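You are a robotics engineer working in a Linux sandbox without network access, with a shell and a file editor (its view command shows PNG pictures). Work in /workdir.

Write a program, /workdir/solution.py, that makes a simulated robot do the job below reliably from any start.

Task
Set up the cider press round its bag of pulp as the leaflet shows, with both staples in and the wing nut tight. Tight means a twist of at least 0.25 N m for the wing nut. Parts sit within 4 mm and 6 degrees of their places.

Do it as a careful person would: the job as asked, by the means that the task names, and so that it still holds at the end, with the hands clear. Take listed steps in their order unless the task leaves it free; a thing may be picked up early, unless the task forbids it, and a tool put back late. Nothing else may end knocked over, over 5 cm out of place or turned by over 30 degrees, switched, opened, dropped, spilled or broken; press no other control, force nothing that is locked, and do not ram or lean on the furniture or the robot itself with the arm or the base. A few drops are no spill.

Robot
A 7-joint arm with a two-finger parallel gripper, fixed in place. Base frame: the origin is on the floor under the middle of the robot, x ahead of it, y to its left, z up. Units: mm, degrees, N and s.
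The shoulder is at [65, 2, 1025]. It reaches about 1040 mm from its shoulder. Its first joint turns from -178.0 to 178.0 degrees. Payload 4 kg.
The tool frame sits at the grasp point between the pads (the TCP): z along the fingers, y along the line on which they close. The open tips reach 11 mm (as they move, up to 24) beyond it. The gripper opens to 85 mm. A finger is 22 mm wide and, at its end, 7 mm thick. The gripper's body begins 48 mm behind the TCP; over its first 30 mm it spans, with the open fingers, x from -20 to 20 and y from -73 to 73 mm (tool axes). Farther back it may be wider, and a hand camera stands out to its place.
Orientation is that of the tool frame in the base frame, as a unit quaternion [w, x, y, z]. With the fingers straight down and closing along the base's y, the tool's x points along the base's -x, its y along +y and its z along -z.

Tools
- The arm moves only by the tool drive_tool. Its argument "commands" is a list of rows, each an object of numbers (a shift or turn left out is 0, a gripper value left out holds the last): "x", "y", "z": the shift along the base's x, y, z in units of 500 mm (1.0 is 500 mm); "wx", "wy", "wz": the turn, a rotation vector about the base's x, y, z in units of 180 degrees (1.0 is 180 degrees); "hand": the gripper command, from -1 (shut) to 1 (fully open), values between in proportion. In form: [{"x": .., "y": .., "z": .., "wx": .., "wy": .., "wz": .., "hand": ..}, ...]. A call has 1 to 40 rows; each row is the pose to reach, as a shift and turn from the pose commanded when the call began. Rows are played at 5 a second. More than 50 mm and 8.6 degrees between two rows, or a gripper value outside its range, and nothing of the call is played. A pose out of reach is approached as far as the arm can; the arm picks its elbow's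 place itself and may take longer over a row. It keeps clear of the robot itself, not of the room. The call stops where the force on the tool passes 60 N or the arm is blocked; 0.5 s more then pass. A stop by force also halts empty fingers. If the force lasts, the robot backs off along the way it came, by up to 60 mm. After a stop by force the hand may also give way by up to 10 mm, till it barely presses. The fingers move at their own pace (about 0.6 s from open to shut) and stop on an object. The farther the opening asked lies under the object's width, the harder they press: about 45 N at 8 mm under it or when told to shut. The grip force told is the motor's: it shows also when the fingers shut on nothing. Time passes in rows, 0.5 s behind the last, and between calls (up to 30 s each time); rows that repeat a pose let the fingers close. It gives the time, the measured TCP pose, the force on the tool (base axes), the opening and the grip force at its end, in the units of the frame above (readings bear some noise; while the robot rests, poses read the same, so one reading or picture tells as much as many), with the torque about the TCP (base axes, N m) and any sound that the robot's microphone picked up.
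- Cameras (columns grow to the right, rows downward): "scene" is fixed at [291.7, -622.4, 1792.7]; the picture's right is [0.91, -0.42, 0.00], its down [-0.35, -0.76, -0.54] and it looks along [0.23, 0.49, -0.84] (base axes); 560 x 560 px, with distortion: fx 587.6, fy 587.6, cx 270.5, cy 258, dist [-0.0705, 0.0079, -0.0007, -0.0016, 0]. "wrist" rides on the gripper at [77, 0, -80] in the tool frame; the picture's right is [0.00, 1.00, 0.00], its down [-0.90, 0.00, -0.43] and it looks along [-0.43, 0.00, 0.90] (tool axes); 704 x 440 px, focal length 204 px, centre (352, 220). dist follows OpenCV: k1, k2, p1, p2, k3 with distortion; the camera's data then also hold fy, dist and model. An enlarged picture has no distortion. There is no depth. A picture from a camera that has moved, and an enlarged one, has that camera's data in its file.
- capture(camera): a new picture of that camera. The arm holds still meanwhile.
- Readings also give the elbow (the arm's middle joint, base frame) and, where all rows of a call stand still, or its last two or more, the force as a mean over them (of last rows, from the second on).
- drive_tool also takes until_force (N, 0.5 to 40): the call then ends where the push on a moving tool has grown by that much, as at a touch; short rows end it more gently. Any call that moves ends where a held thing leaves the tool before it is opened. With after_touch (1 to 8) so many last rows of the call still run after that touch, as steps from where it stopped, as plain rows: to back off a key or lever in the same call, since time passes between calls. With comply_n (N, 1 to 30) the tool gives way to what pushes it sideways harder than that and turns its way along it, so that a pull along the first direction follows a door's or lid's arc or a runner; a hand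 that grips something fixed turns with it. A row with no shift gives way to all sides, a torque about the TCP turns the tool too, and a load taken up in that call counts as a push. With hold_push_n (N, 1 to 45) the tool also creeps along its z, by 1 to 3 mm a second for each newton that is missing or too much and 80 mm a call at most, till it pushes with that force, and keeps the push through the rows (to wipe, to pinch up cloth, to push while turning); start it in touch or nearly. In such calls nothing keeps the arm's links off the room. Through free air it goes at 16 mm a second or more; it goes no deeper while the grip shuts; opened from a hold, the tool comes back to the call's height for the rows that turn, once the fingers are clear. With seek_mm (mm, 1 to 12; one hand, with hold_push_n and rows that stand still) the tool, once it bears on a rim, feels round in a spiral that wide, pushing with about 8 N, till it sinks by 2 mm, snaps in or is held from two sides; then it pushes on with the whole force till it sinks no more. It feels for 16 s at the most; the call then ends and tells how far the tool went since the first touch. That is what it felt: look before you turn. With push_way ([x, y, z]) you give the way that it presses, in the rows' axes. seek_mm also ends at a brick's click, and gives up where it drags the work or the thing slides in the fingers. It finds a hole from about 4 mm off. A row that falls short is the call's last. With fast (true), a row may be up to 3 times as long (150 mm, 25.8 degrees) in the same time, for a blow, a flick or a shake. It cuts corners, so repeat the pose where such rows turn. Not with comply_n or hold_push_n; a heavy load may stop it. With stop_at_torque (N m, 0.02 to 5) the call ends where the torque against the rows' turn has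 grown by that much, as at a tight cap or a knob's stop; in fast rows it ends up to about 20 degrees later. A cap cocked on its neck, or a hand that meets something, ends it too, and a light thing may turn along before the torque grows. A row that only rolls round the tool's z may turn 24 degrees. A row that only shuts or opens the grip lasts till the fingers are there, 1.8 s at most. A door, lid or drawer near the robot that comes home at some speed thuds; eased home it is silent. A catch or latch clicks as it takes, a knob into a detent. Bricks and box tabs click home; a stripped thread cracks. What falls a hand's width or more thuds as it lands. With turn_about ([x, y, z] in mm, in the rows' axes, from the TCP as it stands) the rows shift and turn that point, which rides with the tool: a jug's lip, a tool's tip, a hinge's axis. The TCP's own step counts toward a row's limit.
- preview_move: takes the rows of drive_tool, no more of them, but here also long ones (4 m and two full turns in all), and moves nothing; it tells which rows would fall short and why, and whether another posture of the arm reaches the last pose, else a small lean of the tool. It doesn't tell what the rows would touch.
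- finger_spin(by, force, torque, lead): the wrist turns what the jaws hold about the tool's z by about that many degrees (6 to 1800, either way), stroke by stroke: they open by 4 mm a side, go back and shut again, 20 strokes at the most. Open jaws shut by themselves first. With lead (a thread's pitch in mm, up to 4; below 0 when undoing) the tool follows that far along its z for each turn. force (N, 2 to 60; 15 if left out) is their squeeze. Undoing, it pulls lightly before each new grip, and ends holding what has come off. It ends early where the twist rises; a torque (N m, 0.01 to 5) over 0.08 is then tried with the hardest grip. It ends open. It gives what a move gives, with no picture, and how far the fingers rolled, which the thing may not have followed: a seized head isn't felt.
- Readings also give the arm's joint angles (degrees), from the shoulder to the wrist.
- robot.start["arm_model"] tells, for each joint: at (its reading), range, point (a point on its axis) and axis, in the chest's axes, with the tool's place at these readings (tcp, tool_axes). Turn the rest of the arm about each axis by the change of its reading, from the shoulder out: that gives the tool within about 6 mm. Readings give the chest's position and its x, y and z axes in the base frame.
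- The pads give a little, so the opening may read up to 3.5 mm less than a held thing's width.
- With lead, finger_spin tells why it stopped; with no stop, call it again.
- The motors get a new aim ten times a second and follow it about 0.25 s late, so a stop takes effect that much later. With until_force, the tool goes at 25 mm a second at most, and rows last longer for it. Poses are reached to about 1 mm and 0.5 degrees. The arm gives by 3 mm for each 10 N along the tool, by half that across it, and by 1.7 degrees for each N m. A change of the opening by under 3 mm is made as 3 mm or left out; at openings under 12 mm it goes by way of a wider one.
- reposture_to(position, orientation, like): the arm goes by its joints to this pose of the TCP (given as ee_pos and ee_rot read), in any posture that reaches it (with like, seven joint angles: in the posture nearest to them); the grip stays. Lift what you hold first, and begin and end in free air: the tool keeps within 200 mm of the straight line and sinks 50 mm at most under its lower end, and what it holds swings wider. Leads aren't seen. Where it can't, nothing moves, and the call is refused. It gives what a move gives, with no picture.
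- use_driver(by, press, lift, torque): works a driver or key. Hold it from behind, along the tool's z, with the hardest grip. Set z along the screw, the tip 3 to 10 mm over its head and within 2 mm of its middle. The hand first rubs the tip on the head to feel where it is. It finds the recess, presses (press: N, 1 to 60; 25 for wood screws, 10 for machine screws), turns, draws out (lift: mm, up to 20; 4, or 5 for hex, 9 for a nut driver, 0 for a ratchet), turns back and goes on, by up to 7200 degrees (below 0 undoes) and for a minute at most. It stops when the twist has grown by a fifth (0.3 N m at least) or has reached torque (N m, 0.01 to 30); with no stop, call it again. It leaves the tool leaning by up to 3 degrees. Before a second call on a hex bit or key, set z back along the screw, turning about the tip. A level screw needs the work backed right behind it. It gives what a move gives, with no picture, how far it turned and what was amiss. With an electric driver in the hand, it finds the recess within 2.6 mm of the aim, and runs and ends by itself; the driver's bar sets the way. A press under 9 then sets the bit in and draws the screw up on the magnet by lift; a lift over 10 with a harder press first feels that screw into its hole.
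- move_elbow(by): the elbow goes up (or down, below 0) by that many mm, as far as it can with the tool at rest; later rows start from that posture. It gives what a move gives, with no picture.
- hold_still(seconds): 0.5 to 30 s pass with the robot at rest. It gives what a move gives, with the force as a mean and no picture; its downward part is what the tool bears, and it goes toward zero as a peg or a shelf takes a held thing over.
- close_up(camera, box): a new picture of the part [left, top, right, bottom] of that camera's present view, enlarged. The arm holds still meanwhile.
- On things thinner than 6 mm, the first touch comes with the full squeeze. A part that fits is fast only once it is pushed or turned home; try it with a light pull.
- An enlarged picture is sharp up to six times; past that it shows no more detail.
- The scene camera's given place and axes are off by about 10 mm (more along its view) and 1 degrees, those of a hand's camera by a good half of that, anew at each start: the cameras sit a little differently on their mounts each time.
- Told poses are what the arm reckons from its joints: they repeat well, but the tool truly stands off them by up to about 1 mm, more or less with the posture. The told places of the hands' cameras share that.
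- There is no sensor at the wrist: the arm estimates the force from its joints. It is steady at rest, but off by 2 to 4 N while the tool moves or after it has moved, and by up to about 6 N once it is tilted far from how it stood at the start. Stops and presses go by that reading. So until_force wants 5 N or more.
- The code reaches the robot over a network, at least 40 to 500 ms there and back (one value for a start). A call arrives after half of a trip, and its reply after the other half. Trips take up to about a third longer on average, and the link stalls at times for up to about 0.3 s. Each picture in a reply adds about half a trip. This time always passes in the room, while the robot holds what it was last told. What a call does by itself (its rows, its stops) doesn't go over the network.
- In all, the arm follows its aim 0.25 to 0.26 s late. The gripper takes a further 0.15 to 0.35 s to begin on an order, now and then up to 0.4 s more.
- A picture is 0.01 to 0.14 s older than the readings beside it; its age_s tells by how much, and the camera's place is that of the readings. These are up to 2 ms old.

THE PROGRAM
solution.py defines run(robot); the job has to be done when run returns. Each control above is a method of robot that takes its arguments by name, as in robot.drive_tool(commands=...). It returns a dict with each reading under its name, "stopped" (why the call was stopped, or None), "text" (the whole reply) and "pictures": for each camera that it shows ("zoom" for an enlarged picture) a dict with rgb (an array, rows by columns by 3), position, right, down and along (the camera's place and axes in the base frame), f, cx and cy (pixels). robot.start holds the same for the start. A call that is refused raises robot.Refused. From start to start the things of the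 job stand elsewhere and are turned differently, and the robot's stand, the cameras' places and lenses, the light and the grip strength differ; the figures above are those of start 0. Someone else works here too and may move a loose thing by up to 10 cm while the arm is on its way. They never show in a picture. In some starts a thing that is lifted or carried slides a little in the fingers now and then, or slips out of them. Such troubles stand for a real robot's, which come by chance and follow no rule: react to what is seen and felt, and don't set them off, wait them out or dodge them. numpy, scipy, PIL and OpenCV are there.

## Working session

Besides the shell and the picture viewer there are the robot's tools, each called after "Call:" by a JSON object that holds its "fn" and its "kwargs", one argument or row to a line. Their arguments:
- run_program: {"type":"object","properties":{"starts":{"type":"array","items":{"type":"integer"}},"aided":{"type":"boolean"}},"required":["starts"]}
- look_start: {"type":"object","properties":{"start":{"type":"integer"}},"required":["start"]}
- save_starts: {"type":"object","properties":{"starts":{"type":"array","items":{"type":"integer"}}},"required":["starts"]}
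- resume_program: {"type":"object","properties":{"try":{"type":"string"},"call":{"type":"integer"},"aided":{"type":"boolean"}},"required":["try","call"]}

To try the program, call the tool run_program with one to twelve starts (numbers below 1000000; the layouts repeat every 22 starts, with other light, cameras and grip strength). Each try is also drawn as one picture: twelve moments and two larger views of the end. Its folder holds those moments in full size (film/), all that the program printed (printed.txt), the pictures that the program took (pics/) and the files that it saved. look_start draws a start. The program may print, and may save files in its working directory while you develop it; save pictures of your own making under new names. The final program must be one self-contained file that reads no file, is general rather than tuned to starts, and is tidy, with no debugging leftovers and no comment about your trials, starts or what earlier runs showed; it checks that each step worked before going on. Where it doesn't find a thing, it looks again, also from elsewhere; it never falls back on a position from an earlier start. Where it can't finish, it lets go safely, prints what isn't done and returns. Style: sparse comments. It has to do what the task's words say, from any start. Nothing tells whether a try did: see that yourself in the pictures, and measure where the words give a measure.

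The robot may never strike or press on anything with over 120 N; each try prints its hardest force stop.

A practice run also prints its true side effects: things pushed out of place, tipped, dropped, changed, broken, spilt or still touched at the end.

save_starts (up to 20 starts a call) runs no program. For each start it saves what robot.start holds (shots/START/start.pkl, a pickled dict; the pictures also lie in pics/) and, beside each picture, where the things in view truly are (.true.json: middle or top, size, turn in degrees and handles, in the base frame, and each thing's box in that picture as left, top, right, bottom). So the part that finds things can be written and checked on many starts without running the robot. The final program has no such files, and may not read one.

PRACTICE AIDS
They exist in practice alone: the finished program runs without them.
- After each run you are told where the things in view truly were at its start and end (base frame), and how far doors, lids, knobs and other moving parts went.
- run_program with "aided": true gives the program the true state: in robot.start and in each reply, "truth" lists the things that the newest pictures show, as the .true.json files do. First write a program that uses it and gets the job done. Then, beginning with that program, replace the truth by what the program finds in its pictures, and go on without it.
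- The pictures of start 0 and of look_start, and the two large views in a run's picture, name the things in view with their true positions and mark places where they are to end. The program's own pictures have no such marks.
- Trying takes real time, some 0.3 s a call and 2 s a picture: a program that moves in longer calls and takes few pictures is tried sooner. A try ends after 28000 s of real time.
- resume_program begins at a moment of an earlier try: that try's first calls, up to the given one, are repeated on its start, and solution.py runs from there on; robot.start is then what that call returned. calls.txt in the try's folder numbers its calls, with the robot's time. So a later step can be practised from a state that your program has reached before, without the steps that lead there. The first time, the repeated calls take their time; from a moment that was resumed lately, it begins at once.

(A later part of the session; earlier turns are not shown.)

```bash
        for shift in [np.zeros(3)] + [200 * level(angle) for angle in range(0, 360, 60)]:
            views = list(self.look_round(point + shift, (160, 190)))
            hunt = Hunt(views, np.append((point + shift)[:2], self.table), self.others())
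            score, thing = hunt.best(kind, likely + [holder.T @ STOWED for holder in holders])
            if score > FOUND + 0.05:
                break
        else:
            raise Trouble(f'the fallen {kind.name} was not found')
        self.fallen = None
        self.parts.append(thing)
        if abs(kind.bottom(thing.T) - self.table) < 4:
            thing.T = kind.grounded(thing.T, self.table)
            if thing.T[2, 2] > 0.997 and kind is not STAPLE:
                thing.T = pose(*thing.T[:2, 3], self.table, yaw_of(thing.T))
        for holder in holders:
            if norm((holder.T @ STOWED - thing.T)[:3, 3]) < 5 and thing.T[2, 2] > 0.98:
                thing.holder = holder
        if norm((point - self.press.middle)[:2]) < 200:
            self.check_press(views, thing)

    # ---- checking the press

    def drift(self, view):
        return drift([self.press, *self.placed(HALF)], view, self.others())

    def refit(self, thing, views, shift):
        """Measures a part on the press in views that show the press shifted by this much."""
        seen = Thing(thing.kind, shifted(thing.T, shift))
        freedom = END_ON if thing.kind is STAPLE and len(views) == 1 else ON_PRESS
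        score = fit(seen, views, self.others(thing), freedom)
        if score > 0.4:
            thing.T = shifted(seen.T, -shift)
        return score

    def place_of(self, thing):
        """Which of its kind's places the thing is in, if any; one that was set right often may be farther off."""
        kind, slack = thing.kind, 0.25 * min(self.repairs, 4)
        for k, place in enumerate(kind.places):
            own = inv(self.press.T @ place) @ thing.T
            off = apply(own, kind.shape.middle) - kind.shape.middle
            turn = max(angle_between(own[:3, 2], UP), abs(wrap(yaw_of(own), kind.period)) if kind not in (PLATE, NUT) else 0)
            if norm(off[:2]) < 2.6 + slack and -6 < off[2] < 3 + slack and turn < 4.5 + slack:
                return k

    def check_press(self, views, newcomer):
        """Measures the parts that lie open on the press anew, and whether each is in its place."""
        shift = np.mean([self.drift(view) for view in views], axis=0)
        for thing in [t for t in self.parts if t is newcomer or t.place is not None and t.kind in (NOTCHED, PLAIN)]:
            showing = [v for v in views if thing is newcomer or v.shows(thing, self.others(thing))]
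            if not showing or not self.on_press(thing):
                continue
            if self.refit(thing, showing, shift) > 0.4:
                thing.place = self.place_of(thing)
                self.repairs += thing.place is None
            else:
                self.lose(thing)
                raise Trouble(f'the {thing.kind.name} is not seen on the press')

    def lose(self, thing):
        self.parts.remove(thing)
        self.fallen = thing

    # ---- moving

    def aloft(self, T):
        """This pose, raised and drawn in so that the hand and its load pass over everything."""
        points = hand_shape(40).corners
        if self.held:
            points = np.vstack([points, apply(inv(self.grip.T), self.held.kind.shape.corners)])
        rise = self.table + SPINDLE_TOP + 28 - apply(T, points)[:, 2].min()
        return self.arm.pulled_in(shifted(T, max(0, rise) * UP), self.arm.bearing(self.press.T[:3, 3])[1] + 110)

    def go(self, *goals, **options):
        try:
            self.arm.go(*goals, **options)
        finally:
            self.check_hold()

    def travel(self, goal, **options):
        if abs(self.arm.joints[2]) > 50:
            self.go(self.aloft(self.arm.T))
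            self.arm.call('move_elbow', by=150)
        self.go(self.aloft(self.arm.T), self.aloft(goal), goal, **options)

    def ease(self, *goals, force=8, step=6):
        """A slow move that ends at a touch; tells whether it did."""
        stopped = self.arm.move(*goals, step=step, turn=3, until_force=force)
        self.check_hold()
        return bool(stopped)

    def check_hold(self):
        if self.held:
            thing, thing.T = self.held, self.arm.T @ inv(self.grip.T)
            if self.arm.gap < 0.4 * self.grip.width or 'left the tool' in (self.arm.stopped or ''):
                self.held = None
                self.lose(thing)
                raise Trouble(f'the {thing.kind.name} left the fingers')

    # ---- choosing what to take and where to

    def goals(self, kind):
        taken = [t.place for t in self.placed(kind)]
        turns = range(0, 360, 30 if kind in (PLATE, NUT) else kind.period)
        return [(self.press.T @ place @ pose(yaw=turn), 0, 0) for k, place in enumerate(kind.places) if k not in taken
                for turn in turns]

    def rests(self, thing, lie):
        """Free poses in which the part can lie that way, among the spots where parts have been seen to stand."""
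        kind, others = thing.kind, self.others(thing)
        if kind is STAPLE and lie == 0:
            return [(holder.T @ STOWED @ pose(yaw=yaw), 0, 0) for holder in self.empty_holders() for yaw in (0, 180)]
        hull, spots = cv2.convexHull(np.float32([*self.trodden, self.press.T[:2, 3]])), []
        azimuth = self.arm.bearing(self.press.T[:3, 3])[0]
        column = np.linspace([0, 0, 10], [0, 0, 130], 7)
        for radius, turn in itertools.product(range(420, 680, 25), range(-60, 61, 3)):
            spot = pose(*(self.arm.shoulder + radius * level(azimuth + turn))[:2], self.table)
            inside = cv2.pointPolygonTest(hull, spot[:2, 3].tolist(), True)
            if inside > 0:
                spots.append((norm(spot[:2, 3] - thing.middle[:2]) / 1000 + abs(radius - 540) / 300
                              - gap_between(column, spot, others, 85) / 20 - min(inside, 40) / 40, spot))
        spots.sort(key=lambda s: s[0])
        rests = [(spot @ pose(yaw=yaw) @ kind.rests[lie], cost - spots[0][0], 0 if lie else kind.righting)
                 for cost, spot in spots[:13:4] for yaw in range(0, 360, 45)]
        return [rest for rest in rests if gap_between(kind.shape.skin, rest[0], others) > 8]

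    def next_move(self, thing):
        """The best way to bring a part on: to its place if it is upright, else to a better way of lying."""
        goals = [rest for lie in range(thing.lie) for rest in self.rests(thing, lie)] or self.goals(thing.kind)
        cost, grip, goal = plan(self.arm, thing, goals, self.others(thing), self.table)
        return (np.inf if thing.kind is NUT and not thing.lie and grip and grip.cost > 0 else cost), grip, goal

    def relay(self, thing):
        """A move to a rest from which the part is easier to take."""
        rests, others = self.rests(thing, thing.lie), self.others(thing)
        for _ in range(8):
            cost, grip, rest = plan(self.arm, thing, rests, others, self.table)
            if grip is None:
                break
            before, thing.T = thing.T, rest
            onward, thing.T = self.next_move(thing)[0], before
            if onward < (np.inf if thing.lie else 3.5):
                return cost + REGRIP_COST, grip, rest
            rests = [r for r in rests if norm(r[0] - rest) > 0.1]
        return np.inf, None, None

    def choose(self, kind):
        """The part to take, its grip, where it goes, and whether that is its place or a rest on the way."""
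        above = [t for t in self.parts if self.on_press(t) and STEPS.index(t.kind) > STEPS.index(kind) and kind is not STAPLE]
        if above:
            thing = max(above, key=lambda t: t.middle[2])
            thing.place = None
            cost, grip, rest = plan(self.arm, thing, self.rests(thing, 0), self.others(thing), self.table)
            options = [(cost, grip, rest, thing, False)]
        else:
            things = [t for t in self.loose(kind) if self.on_press(t)] or self.loose(kind)
            options = [(*self.next_move(t), t, t.lie == 0) for t in things]
            if all(cost > (REGRIP_COST if final else 1e3) for cost, *_, final in options):
                options += [(*self.relay(t), t, False) for t in things if not t.holder]
        cost, *choice = min(options, key=lambda o: o[0], default=[np.inf])
        if cost == np.inf:
            raise Trouble(f'no {kind.name} is in reach')
        return choice

    # ---- taking and setting down

    def take(self, thing, grip):
        arm, mark, self.grip = self.arm, thing.holder or thing, grip
        freedom = ON_TABLE if self.stands_on_table(mark) else ASKEW
        T = thing.T @ grip.T
        self.travel(arm.pulled_in(shifted(T, -95 * T[:3, 2])), gap=grip.opening)
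        for near in (False, True):
            view, before = self.look(mark.bounds(15 if near else 40)), mark.middle
            if confirm(mark, [view], self.others(mark, thing), freedom) < FOUND:
                if freedom is ASKEW:
                    self.lose(thing)
                raise Trouble(f'the {thing.kind.name} is not where it was')
            if thing.holder:
                thing.T = mark.T @ STOWED @ pose(yaw=180 * (thing.T[:3, 0] @ mark.T[:3, 0] < 0))
            elif freedom is ASKEW and abs(thing.kind.bottom(thing.T) - self.table) < 5:
                thing.T = thing.kind.grounded(thing.T, self.table)
            if near and norm(mark.middle - before) > 6:
                raise Trouble(f'the {thing.kind.name} has moved')
            T = thing.T @ grip.T
            if not near:
                self.go(shifted(T, -70 * T[:3, 2]))
            if norm((T - arm.T)[:3, 3]) > 1.2 and self.ease(T, force=10) and norm((T - arm.T)[:3, 3]) > 3:
                raise Trouble(f'the fingers met something by the {thing.kind.name}')
        if abs(arm.fingers(0) - grip.width + 1) > 5:
            if freedom is ASKEW or thing.holder:
                self.lose(thing)
            raise Trouble(f'the fingers did not close on the {thing.kind.name}')
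        grip.T = inv(thing.T) @ arm.T
        self.held, self.origin = thing, thing.T
        seated = thing.holder or self.on_press(thing) and thing.lie == 0
        shift = np.zeros(3) if seated else way_out(thing, self.others(thing))
        T, thing.holder = shifted(arm.T, shift), None
        if shift.any():
            self.ease(shifted(arm.T, 3 * UP), shifted(T, 3 * UP), force=15)
        self.go(arm.pulled_in(shifted(T, 50 * UP)), arm.pulled_in(shifted(T, (120 if thing.kind is HALF else 60) * UP)), step=15)

    def inspect_hold(self, points=()):
        """Measures how the thing sits in the fingers; returns the view."""
        thing = self.held
        view = self.look([*thing.bounds(15), *points])
        thing.T = view.tool @ inv(self.grip.T)
        if fit_held(thing, view) < 0.4:
            raise Trouble(f'the {thing.kind.name} is not seen in the fingers')
        self.grip.T = inv(thing.T) @ view.tool
        return view

    def seat(self, kind, goal):
        """The goal, moved onto the two holes or notches that take this kind of part."""
        if kind is STAPLE:
            points = np.array([apply(half.T, [11, y, 102]) for half in self.placed(HALF) for y in (-90.1, 90.1)])
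        elif kind is PLAIN:
            points = np.array([apply(block.T, [x, 0, 20]) for block in self.placed(NOTCHED) for x in (-24, 24)])
        else:
            return goal
        one, two = points[np.argsort(norm(points - goal[:3, 3], axis=1))[:2]]
        askew = wrap(np.degrees(np.arctan2(*(one - two)[1::-1])) - yaw_of(goal), 180)
        return pose(*(one + two)[:2] / 2, goal[2, 3], yaw_of(goal) + askew * (0.5 if kind is STAPLE else 0.8))

    def bring(self, goal):
        """Lines the held part up over its place; returns the shift by which the press is seen from there."""
        arm, kind = self.arm, self.held.kind
        aside = kind.aside * goal[:3, 0]
        self.travel(self.aloft(shifted(goal @ self.grip.T, aside)))
        self.inspect_hold()
        if room_to_let_go(arm, goal @ self.grip.T, self.grip.width - 3, self.others(self.held), self.table) < -3:
            raise Trouble(f'the {kind.name} sits badly in the fingers')
        entry = shifted(self.seat(kind, goal) @ self.grip.T, aside + kind.entry * UP)
        self.go(self.aloft(entry), step=15)
        if self.ease(entry, step=8):
            raise Trouble(f'the {kind.name} met something on its way down')
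        view = self.inspect_hold(apply(goal, drum(70, 0, 0, n=8)[0]))
        shift = self.drift(view)
        for block in self.placed(NOTCHED) if kind is PLAIN else ():
            self.refit(block, [view], shift)
        return shift

    def lower(self, goal):
        """Lets the held part down to this pose, feeling for the way in where it catches."""
        arm, kind, T = self.arm, self.held.kind, goal @ self.grip.T
        slack = 8 if kind is STAPLE else 3
        self.ease(shifted(T, kind.entry * UP), shifted(T, -(slack + 2) * UP), force=7, step=2.5)
        for aside in np.outer((1, -1, 2, -2) if kind is PLAIN else (0,), goal[:3, 1]):
            high = arm.T[2, 3] - T[2, 3]
            if high < slack:
                return
            if kind in (STAPLE, PLATE):
                arm.play([arm.T] * 3, hold_push_n=12, seek_mm=5, push_way=[0, 0, -1])
                self.check_hold()
            elif kind is PLAIN:
                self.go(shifted(arm.T, 7 * UP), shifted(T, (high + 7) * UP + aside))
                self.ease(shifted(T, aside - 5 * UP), force=7, step=2.5)
        if arm.T[2, 3] > T[2, 3] + slack:
            raise Trouble(f'the {kind.name} did not go down into its place')

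    def square_up(self, goal):
        """Draws both notched blocks into line with the plain block that sits in their notches."""
        T = goal @ self.grip.T
        T[2, 3] = self.arm.T[2, 3] + 1.5
        stops = [shifted(T, aside * goal[:3, 1]) for aside in (2.5, 2.5, -1, -1, 0, 0)]
        self.ease(*stops, shifted(T, -5 * UP), force=7, step=1.5)

    def set_in_place(self, goal):
        thing, kind = self.held, self.held.kind
        shift = self.bring(goal)
        seat = self.seat(kind, goal)
        if kind is NUT:
            self.screw_down(shifted(seat, shift) @ self.grip.T)
            self.release()
            thing.place = 0
            return
        self.lower(shifted(seat, shift))
        if kind is PLAIN and not self.placed(PLAIN):
            self.square_up(shifted(seat := goal, shift))
        self.release()
        thing.T = seat
        self.check_press([self.look(apply(self.press.T, drum(105, 120, 180).reshape(-1, 3)))], thing)
        if thing.place is None:
            raise Trouble(f'the {kind.name} is not in its place')

    def set_aside(self, rest):
        arm, thing, kind = self.arm, self.held, self.held.kind
        holder = next((t for t in self.empty_holders() if norm((t.T @ STOWED - rest)[:3, 3]) < 5), None)
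        self.travel(arm.pulled_in(shifted(rest @ self.grip.T, 70 * UP)))
        if holder:
            self.inspect_hold()
            self.ease(shifted(rest @ self.grip.T, kind.entry * UP))
            before = holder.T
            confirm(holder, [self.inspect_hold(holder.bounds(10))], self.others(holder))
            self.lower(rest := holder.T @ inv(before) @ rest)
        else:
            try:
                self.inspect_hold()
            except Trouble:
                thing.T = arm.T @ inv(self.grip.T)
            T = rest @ self.grip.T
            self.ease(shifted(T, 25 * UP), shifted(T, -8 * UP), force=7, step=4)
        standing = angle_between(rest[:3, 2], UP) < 1
        self.release(UP if standing else -arm.T[:3, 2])
        thing.T, thing.holder = rest, holder
        if not standing:
            self.lose(thing)

    def release(self, way=UP):
        arm, self.held = self.arm, None
        arm.fingers(max(self.grip.width + 7, 15))
        self.go(shifted(arm.T, 25 * way), step=8)
        self.go(arm.pulled_in(shifted(arm.T, 60 * way)))

    # ---- the wing nut

    def screw_down(self, seated):
        """Sets the nut on the spindle and runs it down in half turns till it is tight."""
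        arm, heights = self.arm, []
        self.ease(shifted(seated, NUT.entry * UP), seated, force=6, step=2)
        for _ in range(40):
            by = max(arm.polar(arm.T)[5] + 90, 30)
            stopped = arm.move(turned(arm.T, -by / 2 * UP), turned(arm.T, -by * UP), hold_push_n=6, stop_at_torque=0.3)
            self.check_hold()
            heights.append(arm.T[2, 3] - seated[2, 3])
            if stopped and heights[-1] < 5 and self.tighten():
                return
            if len(heights) > 5 and heights[-1] > heights[-6] - 2:
                break
            if arm.polar(arm.T)[5] < -20:
                self.regrip_nut()
        raise Trouble('the wing nut does not run down the spindle')

    def regrip_nut(self):
        arm, T = self.arm, self.arm.T
        above = shifted(T, 42 * UP)
        arm.fingers(50)
        arm.go(above, turned(above, 90 * UP), turned(above, 180 * UP))
        self.ease(turned(T, 180 * UP))
        arm.fingers(0)
        self.check_hold()

    def tighten(self):
        """Turns on by small steps, letting the fingers come up against the wings; tells whether the nut is tight."""
        arm = self.arm
        while abs(arm.joints[6]) < 165 and arm.polar(arm.T)[5] > -170:
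            if arm.play([turned(arm.T, -angle * UP) for angle in (1, 2, 3, 4, 4)]):
                break
            if arm.torque[2] > TIGHT and arm.resting_torque()[2] > TIGHT:
                return True
        return False

    # ---- the whole job

    def back_off(self):
        """Leaves whatever went wrong the way the hand came."""
        arm = self.arm
        if not self.held and self.grip:
            arm.fingers(max(arm.gap, self.grip.opening))
        if arm.T[2, 3] < self.aloft(arm.T)[2, 3] - 10:
            if self.held:
                self.ease(arm.pulled_in(shifted(arm.T, 60 * UP)), force=20, step=12)
            else:
                arm.move(arm.pulled_in(shifted(arm.T, -70 * arm.T[:3, 2])), step=12)

    def put_down(self):
        """Sets the held part on a free spot or, failing that, back where it was taken from."""
        if thing := self.held:
            rests = [(cost + crowding(room_to_let_go(self.arm, rest @ self.grip.T, self.grip.width, self.others(thing),
                                                     self.table), 7), rest)
                     for lie in {0, Thing(thing.kind, self.origin).lie} for rest, cost, _ in self.rests(thing, lie)
                     if leaning(thing.kind, rest, self.grip, 0)]
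            self.set_aside(min([(1e3, self.origin), *rests], key=lambda r: r[0])[1])

    def work(self):
        """Fits part after part, with a fresh look after every trouble."""
        goal, where, failures, left = None, None, 0, len(STEPS)
        for _ in range(90):
            if not self.to_do():
                return
            if len(self.to_do()) < left:
                failures, left, self.repairs = 0, len(self.to_do()), 0
            kind = self.to_do()[0]
            try:
                if where is not None:
                    self.back_off()
                if self.held and goal is not None:
                    retry, goal = goal, None
                    self.set_in_place(retry)
                    continue
                self.put_down()
                if self.fallen:
                    self.find_fallen()
                    where = None
                    continue
                if where is not None and not self.on_press(Thing(NUT, pose(*where))):
                    self.search_round(where)
                if not self.loose(kind):
                    self.find_holders() if kind is STAPLE else self.survey((9, -9, 0)[failures % 3])
                where = None
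                grip, target, thing, final = self.choose(kind)
                goal = target if final else None
                self.take(thing, grip)
                self.set_in_place(target) if final else self.set_aside(target)
            except Trouble:
                where, failures = self.arm.T[:3, 3], failures + 1
                if failures > 10:
                    raise
        raise Trouble('it took too many moves')

    def withdraw(self):
        """Lets go of whatever is held, on a free spot if it can, and lifts the hand clear."""
        for step in (self.back_off, self.put_down, self.let_go, self.rise):
            try:
                step()
            except Trouble:
                pass

    def let_go(self):
        if self.held:
            self.ease(shifted(self.arm.T, (self.table - self.arm.T[2, 3]) * UP))
            self.release()

    def rise(self):
        self.go(self.aloft(self.arm.T))


def run(robot):
    job = Job(robot)
    try:
        job.find_press()
        job.survey()
        job.find_holders()
        job.work()
        job.rise()
    except Trouble as why:
        if job.press:
            job.withdraw()
        print(f'Stopped: {why}. Not fitted:', ', '.join(kind.name for kind in job.to_do()) or 'nothing')
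EOF
cd dev; python3 - <<'EOF'
s=open('t_plan.py').read()
s=s.replace("thing,grip,goal,final=j.choose(kind)","grip,goal,thing,final=j.choose(kind)").replace("j.fixtures=[Thing(HOLDER,t.T@pose(z=-36)) for t in st]","j.fixtures=[Thing(HOLDER,t.T@pose(z=-36)) for t in st]\n    for t,h in zip(st,j.fixtures): t.holder=h\n    for t in j.parts:\n        if t.kind is not STAPLE: t.T[2,3]=740")
open('t_plan.py','w').write(s)
s=open('hook.py').read()
s=s.replace("('best', 'face_press')","('best', 'face_press', 'find_pads', 'settle')")
s=s.replace("_init0 = Job.__init__","""_hb0 = Hunt.best
def _hb(s, kind, *a):
    t = _tm.process_time(); r = _hb0(s, kind, *a); print(f'   hunt {kind.name} {r[0]:.2f} at {r[1].middle} lie {r[1].lie} up {r[1].T[2, :3].round(2).tolist()} {_tm.process_time() - t:.0f}s'); return r
Hunt.best = _hb
_init0 = Job.__init__""")
open('hook.py','w').write(s)
EOF
python3 build.py hook.py; export OMP_NUM_THREADS=1; (python3 t_plan.py $(seq 0 2 21) > /tmp/p0.txt 2>&1 & python3 t_plan.py $(seq 1 2 21) > /tmp/p1.txt 2>&1; wait); cat /tmp/p0.txt /tmp/p1.txt | sort -n
```

```text
0 press 2.4/24 | wing  1.6/16 RELAY[ 616. -273.] 8
1  7
2 plain 4.6/32 | wing  4.8/48 RELAY[ 517. -297.] 7
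3 half  1.6/16 | press 2.4/24 7
4 wing  2.8/8 RELAY[ 482. -345.] 9
5 wing  14.0/43 RELAY[ 527. -368.] 9
6 baske 1.6/16 | half  1.6/16 | press 1.6/16 7
7  7
8  7
9 plain 10.2/18 | wing  5.2/32 RELAY[ 554. -285.] 11
10 baske 6.4/24 8
11  6
12 baske 5.6/16 | wing  0.8/8 RELAY[ 546. -343.] 10
13 wing  4.0/40 RELAY[ 585. -330.] 8
14 baske 4.3/16 | notch 9.6/18 7
15 wing  0.8/8 RELAY[ 542. -255.] 9
16 baske 1.6/16 | plain 3.0/16 7
17 press 1.6/16 7
18  6
19  7
20 wing  8.0/16 RELAY[ 558. -222.] 9
21  7
```

```bash
cd /workdir; ls; wc -l src/*.py; cat src/a_geo.py src/b_parts.py
```

```text
dev
pics
runs
shots
solution.py
src
src_bak2
start0
  190 src/a_geo.py
  184 src/b_parts.py
  431 src/c_see.py
  164 src/d_arm.py
  700 src/e_job.py
 1669 total
"""Sets up the cider press: basket halves, staples, half lids, blocks, pressure plate, wing nut."""
import functools
import itertools

import cv2
import numpy as np
from numpy.linalg import inv, norm
from scipy.ndimage import gaussian_filter1d
from scipy.spatial import cKDTree
from scipy.spatial.transform import Rotation

# ---------------------------------------------------------------- geometry (mm, degrees, 4x4 poses)

UP = np.array([0.0, 0.0, 1.0])


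def unit(v):
    v = np.asarray(v, float)
    return v / np.maximum(norm(v, axis=-1, keepdims=True), 1e-9)


def wrap(angle, period=360.0):
    return (angle + period / 2) % period - period / 2


def rotation(vector):
    return cv2.Rodrigues(np.radians(np.asarray(vector, float)))[0]


def rotvec(R):
    return Rotation.from_matrix(R[:3, :3]).as_rotvec(degrees=True)


def frame(R, p):
    T = np.eye(4)
    T[:3, :3], T[:3, 3] = R, p
    return T


def pose(x=0.0, y=0.0, z=0.0, yaw=0.0):
    return frame(rotation([0, 0, yaw]), [x, y, z])


def apply(T, points):
    return np.asarray(points, float) @ T[:3, :3].T + T[:3, 3]


def shifted(T, shift):
    return frame(T[:3, :3], T[:3, 3] + shift)


def turned(T, vector, about=None):
    about = T[:3, 3] if about is None else about
    R = rotation(vector)
    return frame(R @ T[:3, :3], about + R @ (T[:3, 3] - about))


def yaw_of(T):
    return np.degrees(np.arctan2(T[1, 0], T[0, 0]))


def angle_between(a, b):
    return np.degrees(np.arccos(np.clip(unit(a) @ unit(b), -1, 1)))


def prism(outline, z0, z1, top=None):
    ends = (outline, z0), (outline if top is None else top, z1)
    return np.array([np.c_[o, np.full(len(o), z)] for o, z in ends], float)


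def box(x0, x1, y0, y1, z0, z1):
    return prism([(x0, y0), (x1, y0), (x1, y1), (x0, y1)], z0, z1)


def arc(r, angles, x=0.0, y=0.0):
    return np.c_[x + r * np.cos(np.radians(angles)), y + r * np.sin(np.radians(angles))]


def drum(r, z0, z1, x=0.0, y=0.0, n=32, top=None):
    angles = np.arange(n) * 360 / n
    return prism(arc(r, angles, x, y), z0, z1, arc(top or r, angles, x, y))


def band(r0, r1, z0, z1, angles):
    inner, outer = arc(r0, angles), arc(r1, angles)
    return [prism([inner[k], outer[k], outer[k + 1], inner[k + 1]], z0, z1) for k in range(len(angles) - 1)]


def round_about(solids, *yaws):
    return [apply(pose(yaw=yaw), s) for yaw in yaws for s in solids]


def face_normals(solid):
    """Outward normals of a prism's sides, then of its two ends, and a point on each."""
    middle = solid.mean((0, 1))
    ahead = np.roll(solid, -1, axis=1)
    sides = np.cross(ahead[0] - solid[0], solid[1] - solid[0])
    normals = unit(np.vstack([sides, np.cross(solid - middle, ahead - middle).sum(1)]))
    at = np.vstack([solid[0], solid[:, 0]])
    return normals * np.sign(((at - middle) * normals).sum(1))[:, None], at


def surface_points(solids, step):
    points = []
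    for s in solids:
        loop = np.hstack([np.linspace(s[:, k - 1], s[:, k], int(norm(s[0, k] - s[0, k - 1]) / step) + 1,
                                      endpoint=False).swapaxes(0, 1) for k in range(s.shape[1])])
        points.append(np.linspace(loop[0], loop[1], int(norm(loop[1, 0] - loop[0, 0]) / step) + 2).reshape(-1, 3))
        for end in loop:
            rings = int(norm(end - end.mean(0), axis=1).min() / step) + 1
            points.append(np.linspace(end.mean(0), end, rings, endpoint=False).reshape(-1, 3))
    points = np.vstack(points)
    return points[np.unique(np.round(points / (0.5 * step)), axis=0, return_index=True)[1]]


class Shape:
    """A union of convex prisms with points along its edges; marks are rims drawn on a face."""

    def __init__(self, solids, marks=(), step=3.0):
        self.solids = solids
        faces = [face_normals(s) for s in solids]
        self.planes = np.vstack([np.c_[n, -(n * at).sum(1)] for n, at in faces]).astype(np.float32)
        ends = np.cumsum([0] + [len(n) for n, _ in faces])
        self.faces = [slice(a, b) for a, b in zip(ends, ends[1:])]
        self.corners = np.vstack([s.reshape(-1, 3) for s in solids])
        self.middle = (self.corners.min(0) + self.corners.max(0)) / 2
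        self.radius = norm(self.corners - self.middle, axis=1).max()
        self.marks, self.step = marks, step

    def skin(self):
        return surface_points(self.solids, 6.0)

    def edges(self):
        """Rows of point, direction and the normals of the two faces; and which rows are marks."""
        rows, marked = [], []
        for k, s in enumerate([*self.solids, *self.marks]):
            normals, n, mark = face_normals(s)[0], s.shape[1], k >= len(self.solids)
            for i in range(n):
                lines = [(s[1, i], s[1, (i + 1) % n], n + 1), (s[0, i], s[0, (i + 1) % n], n),
                         (s[0, i], s[1, i], (i - 1) % n)]
                for a, b, other in lines[:1 if mark else 3]:
                    count = max(1, round(norm(b - a) / self.step))
                    rows += [(a + (b - a) * (j + 0.5) / count, unit(b - a), normals[i], normals[other])
                             for j in range(count)]
                    marked += [mark] * count
        rows, marked = np.array(rows), np.array(marked)
        point, _, one, two = rows.swapaxes(0, 1)
        flush = np.zeros(len(rows), bool)
        for f, g in ((one, two), (two, one)):
            beyond = point + 0.6 * unit(g - f * (f * g).sum(1, keepdims=True))
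            flush |= (self.distance(beyond - 0.25 * f) < 0) & (self.distance(beyond + 0.25 * f) > 0)
        keep = marked | ~(flush & ((one * two).sum(1) < 0.85)) & (self.distance(point) > -0.2)
        return rows[keep], marked[keep]

    def distance(self, points):
        """A lower bound of each point's distance from the shape, negative inside."""
        d = self.planes[:, :3] @ points.astype(np.float32).T + self.planes[:, 3:]
        return np.min([d[faces].max(0) for faces in self.faces], axis=0)

    def field(self):
        """The distances on a coarse grid round the shape, and its first corner."""
        low, high = self.corners.min(0) - 90, self.corners.max(0) + 90
        grid = np.stack(np.meshgrid(*(np.arange(a, b, 8) for a, b in zip(low, high)), indexing='ij'), -1)
        return np.array([self.distance(sheet.reshape(-1, 3)) for sheet in grid]).reshape(grid.shape[:3]), low

    def least_distance(self, points, limit):
        field, low = self.field
        cells = np.clip(((points - low) / 8 + 0.5).astype(int), 0, np.array(field.shape) - 1)
        rough = field[tuple(cells.T)]
        near = rough < min(limit + 7, rough.min() + 14)
        return min(limit, float(self.distance(points[near]).min())) if near.any() else limit

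    def hides(self, points, eye, grow=-0.3):
        a = self.planes[:, :3] @ points.astype(np.float32).T + (self.planes[:, 3:] - np.float32(grow))
        b = (self.planes[:, :3] @ eye + self.planes[:, 3] - grow).astype(np.float32)[:, None]
        t = a / np.where(a == b, 1e-6, a - b)
        enter, leave = np.where(b < a, t, 0), np.where(b < a, 1, np.where(a > 0, -1, np.where(b > 0, t, 1)))
        return np.any([enter[faces].max(0, initial=0) < leave[faces].min(0, initial=1) for faces in self.faces], axis=0)

    def visible_edges(self, eye):
        rows, marked = self.edges
        point, _, one, two = rows.swapaxes(0, 1)
        front1, front2 = (((eye - point) * n).sum(1) > 0 for n in (one, two))
        crease = front1 & ((one * two).sum(1) < 0.85)
        rows = rows[np.where(marked, front2, (front1 ^ front2) | crease)]
        return rows[~self.hides(rows[:, 0], eye)]


# ---------------------------------------------------------------- the parts, the press and the hand

TABLE = 740.0
TRAY_FLOOR, BASKET_TOP, BAG_TOP, SPINDLE_TOP = 32.0, 134.0, 122.0, 220.0


def spread(points, count):
    chosen, gaps = [0], np.full(len(points), np.inf)
    while len(chosen) < count:
        gaps = np.minimum(gaps, norm(points - points[chosen[-1]], axis=1))
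        chosen.append(int(gaps.argmax()))
    return points[chosen]


class Kind:
    """A sort of thing: its shape, the colours of its solids, its own turn of symmetry, its grips
    (point, closing direction, width, cost) and its places in the frame of the press. It comes down
    aside (along its own x) and is lined up at the entry height over its place. Tipped lists the other
    ways it can lie, the easiest to right first; let go with a lean under righting, it falls upright."""

    def __init__(self, name, shape, colours, period=360, grips=(), places=(), entry=15, aside=0, tipped=(), righting=0):
        self.name, self.shape, self.period, self.places = name, shape, period, places
        self.entry, self.aside, self.righting = entry, aside, righting
        self.rests = [self.grounded(frame(rotation(turn), 0) @ pose(*-shape.middle), 0) for turn in ([0, 0, 0], *tipped)]
        self.grips = [(np.array(at, float), unit(axis), width, cost) for at, axis, width, cost in grips]
        self.spots = {}
        for colour, solids, count in colours:
            skins = [(surface_points([s], 6.0), s.mean((0, 1))) for s in solids]
            self.spots[colour] = spread(np.vstack([p + 3.5 * unit(middle - p) for p, middle in skins]), count)

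    def bottom(self, T):
        return apply(T, self.shape.corners)[:, 2].min()

    def grounded(self, T, height):
        return shifted(T, (height - self.bottom(T)) * UP)


def level(angle):
    return np.append(arc(1, angle)[0], 0)


def make_press():
    guide = box(81.5, 90, -8, 8, TRAY_FLOOR, 41)
    guide[1, [0, 3], 0] = 85
    rim = band(104, 108.6, TRAY_FLOOR, 46, np.arange(0, 361, 10))
    spout = box(-134.5, -108.6, -13.8, 13.8, 26.5, 36.5)
    feet = round_about([box(108, 131.5, -13.6, 13.6, 0, 4.7)], 0, 120, 240)
    bag = [drum(62, TRAY_FLOOR, 40, top=64.5), drum(64.5, 40, 72, top=66), drum(66, 72, 108, top=65),
           drum(65, 108, BAG_TOP, top=60.1)]
    solids = [drum(108.6, 26.5, TRAY_FLOOR, n=36), *rim, spout, *feet, *bag,
              drum(7.8, BAG_TOP, 214, n=24), drum(7.8, 214, SPINDLE_TOP, n=24, top=5.3),
              *round_about([drum(7.25, 4.7, 11.1, x=120, n=6)], 0, 120, 240),
              *round_about([guide], 40, 90, 140, 220, 270, 320),
              *round_about([box(68, 86, -1.1, 1.1, TRAY_FLOOR, 40)], 0, 180)]
    return Kind('press', Shape(solids), [('red', rim, 18), ('red', rim + feet + [spout], 30), ('wood', bag[2:], 10)])


def make_half():
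    staves = round_about([box(70.45, 78.95, -9.6, 9.6, 0, 102)], *range(-80, 81, 20))
    hoops = [s for z in (15, 80.3) for s in band(78.95, 81.6, z, z + 13.8, np.linspace(-86, 86, 13))]
    lugs = [box(2.2, 20, side * 78, side * 99, 80.5, 102) for side in (1, -1)]
    fins = [box(2.7, 7, side * 56.4, side * 70.4, 93.8, 102) for side in (1, -1)]
    holes = [drum(3.8, 101.9, 102, 11, side * 90.1, n=12) for side in (1, -1)]
    grips = [(74.7 * level(a) + 99 * UP, level(a), 11, abs(a) / 15) for a in range(-60, 61, 20)]
    grips += [(74.7 * level(a) + 55 * UP, level(a), 10, 9) for a in (-80, 80)]
    return Kind('basket half', Shape(staves + hoops + lugs + fins, holes, step=4.0),
                [('wood', staves, 36), ('dark', lugs, 6)], 360, grips,
                [pose(z=TRAY_FLOOR, yaw=yaw) for yaw in (90, -90)], aside=3,
                tipped=[(0, 90, 0), (0, -90, 0), (180, 0, 0)], righting=20)


def make_staple():
    corners = (13, 19, 0), (-13, 19, 90), (-13, 3, 180), (13, 3, 270)
    head = prism(np.vstack([arc(3, a + np.arange(0, 91, 30), x, z) for x, z, a in corners]), -4, 4)[:, :, [0, 2, 1]]
    legs = [drum(3, -29.6, 0.5, x, n=12) for x in (11, -11)]
    grips = [((0, 0, 12), (0, 1, 0), 8, 0), ((0, 0, 15), (1, 0, 0), 32, 4)]
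    return Kind('staple', Shape([head, *legs], step=1.5), [], 180, grips,
                [pose(x, 0, BASKET_TOP, 90) for x in (-90, 90)], entry=38, tipped=[(90, 0, 0)])


def make_lid():
    board = prism(arc(67.6, np.linspace(-82, 82, 17)), 0, 16)
    grips = [((48, 0, 27), level(a), 15, 0) for a in range(0, 180, 15)] + [((38.5, 0, 8), (1, 0, 0), 58, 9)]
    return Kind('half lid', Shape([board, drum(7.5, 16, 34, x=47.8, n=16)]), [('wood', [board], 24)], 360, grips,
                [pose(0, side * 0.6, BAG_TOP, side * 90) for side in (1, -1)], entry=20, aside=8,
                tipped=[(0, -90, 0), (0, -150, 0)], righting=75)


def make_notched():
    solids = [box(-56, 56, -12, 12, 0, 20)] + [box(a, b, -12, 12, 20, 26) for a, b in ((-56, -37), (-11, 11), (37, 56))]
    grips = [((x, 0, 14), (0, 1, 0), 24, abs(x) / 30) for x in (-44, -30, -24, 0, 24, 30, 44)]
    grips += [((x, 0, 13), (0, 0, 1), 26, 2) for x in (-46, 0, 46)]
    return Kind('notched block', Shape(solids), [('wood', solids[:1], 20)], 180, grips,
                [pose(x, 0, BAG_TOP + 16, 90) for x in (28, -28)], tipped=[(0, 90, 0), (180, 0, 0), (90, 0, 0)], righting=20)


def make_plain():
    solids = [box(-52, 52, -12, 12, 0, 24)]
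    grips = [((x, 0, 17), (0, 1, 0), 24, abs(x) / 30) for x in (-42, -33, -24, 0, 24, 33, 42)]
    return Kind('plain block', Shape(solids), [('green', solids, 20)], 180, grips,
                [pose(0, y, BAG_TOP + 36) for y in (24, -24)], tipped=[(0, 90, 0)], righting=20)


def make_plate():
    solids = [drum(34, 0, 6), drum(16.8, 6, 22)]
    grips = [((0, 0, z), level(a), width, cost) for z, width, cost in ((16, 34, 0), (3, 68, 9)) for a in range(0, 180, 15)]
    return Kind('pressure plate', Shape(solids, [drum(8.8, 21.9, 22)], step=2.0), [('dark', solids[:1], 20)], 0, grips,
                [pose(z=BAG_TOP + 60)], entry=50, tipped=[(180, 0, 0)], righting=75)


def make_nut():
    wing = prism([(15, 8), (48.3, 20), (48.3, 30), (40, 36), (15, 22.6)], -4, 4)[:, :, [0, 2, 1]]
    solids = [drum(16, 0, 23.7), *round_about([wing], 0, 180)]
    grips = [((0, 0, 14), level(90 + a), 32, (a / 14) ** 2) for a in (0, 20, -20, 35, -35, 55, -55)]
    return Kind('wing nut', Shape(solids, [drum(8.2, 23.6, 23.7)], step=2.0), [('red', solids, 20)], 180, grips,
                [pose(z=BAG_TOP + 82)], entry=28, tipped=[(89, 11, -11), (89, -11, 11), (180, 0, 0)], righting=35)


def make_holder():
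    block = box(-23.8, 23.8, -12, 12, 0, 36)
    return Kind('staple holder', Shape([block], step=2.0), [('brown', [box(-23.8, 23.8, -12, 12, 0, 24)], 16)], 180)


def make_leaflet():
    sheet, foot = (apply(turned(np.eye(4), [0, 30, 0]), box(0, 1, -214, 214, 1, top)) for top in (305, 40))
    return Kind('leaflet', Shape([sheet], step=6.0), [('white', [foot], 50)])


PRESS, HOLDER, LEAFLET = make_press(), make_holder(), make_leaflet()
HALF, STAPLE, LID, NOTCHED = make_half(), make_staple(), make_lid(), make_notched()
PLAIN, PLATE, NUT = make_plain(), make_plate(), make_nut()
CAMERA = frame(np.array([[0, 1, 0], [-0.9026, 0, -0.4305], [-0.4305, 0, 0.9026]]).T, [77, 0, -80.4])


def fingertip(gap):
    """How far the finger ends reach past the TCP at this opening."""
    return np.sqrt(57.15 ** 2 - (gap / 2 - 5.5) ** 2) - 32.3


@functools.lru_cache(maxsize=None)
def pad_shape(gap):
    y, z = gap / 2 + 0.3, fingertip(gap)
    outline = [(-11, z - 37.5), (11, z - 37.5), (11, z - 4), (10, z - 1.3), (7, z), (-7, z), (-10, z - 1.3), (-11, z - 4)]
    return Shape(round_about([prism(outline, y, y + 6.6)[:, :, [0, 2, 1]]], 0, 180), step=1.5)


@functools.lru_cache(maxsize=None)
def hand_shape(gap, wrist=True):
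    def link(outline, half_width):
        return prism(cv2.convexHull(np.float32(outline))[:, 0], -half_width, half_width)[:, :, [2, 0, 1]]

    def pivots(*places):
        return np.vstack([arc(6, np.arange(0, 360, 60), *p) for p in places])

    y, z = gap / 2, fingertip(gap)
    finger = [box(-11, 11, y, y + 7.5, z - 38, z),
              link([(y + 7, z - 5), (y + 14, z - 9), (y + 14, z - 50), (y + 7, z - 50)], 7),
              link(pivots((y + 7.5, z - 44.5), (y + 25.5, z - 51), (62, -87), (30, -84)), 13.5),
              link(pivots((y + 2, z - 55), (13, -77)), 19.5)]
    palm = [box(-20, 20, -30, 30, -80, -52), drum(39, -145, -72, n=12)]
    behind = [drum(47, -300, -145, n=12), box(55, 100, -22, 22, -118, -72), box(40, 100, -46, 46, -190, -148),
              box(-68, -35, -22, 22, -130, -78)]
    return Shape(round_about(finger, 0, 180) + palm + (behind if wrist else []))


class Thing:
    def __init__(self, kind, T, holder=None):
        self.kind, self.T, self.holder, self.place = kind, T, holder, None

    def bounds(self, margin):
        low, high = self.kind.shape.corners.min(0) - margin, self.kind.shape.corners.max(0) + margin
        return apply(self.T, list(itertools.product(*zip(low, high))))

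    @property
    def middle(self):
        return apply(self.T, self.kind.shape.middle)

    @property
    def lie(self):
        """Which of its kind's rests the thing is nearest to; 0 is upright."""
        ups = self.T[2, :3], self.T[2, :3] * ([-1, -1, 1] if self.kind.period == 180 else 1)
        return int(np.argmax([max(rest[2, :3] @ up for up in ups) for rest in self.kind.rests]))
```

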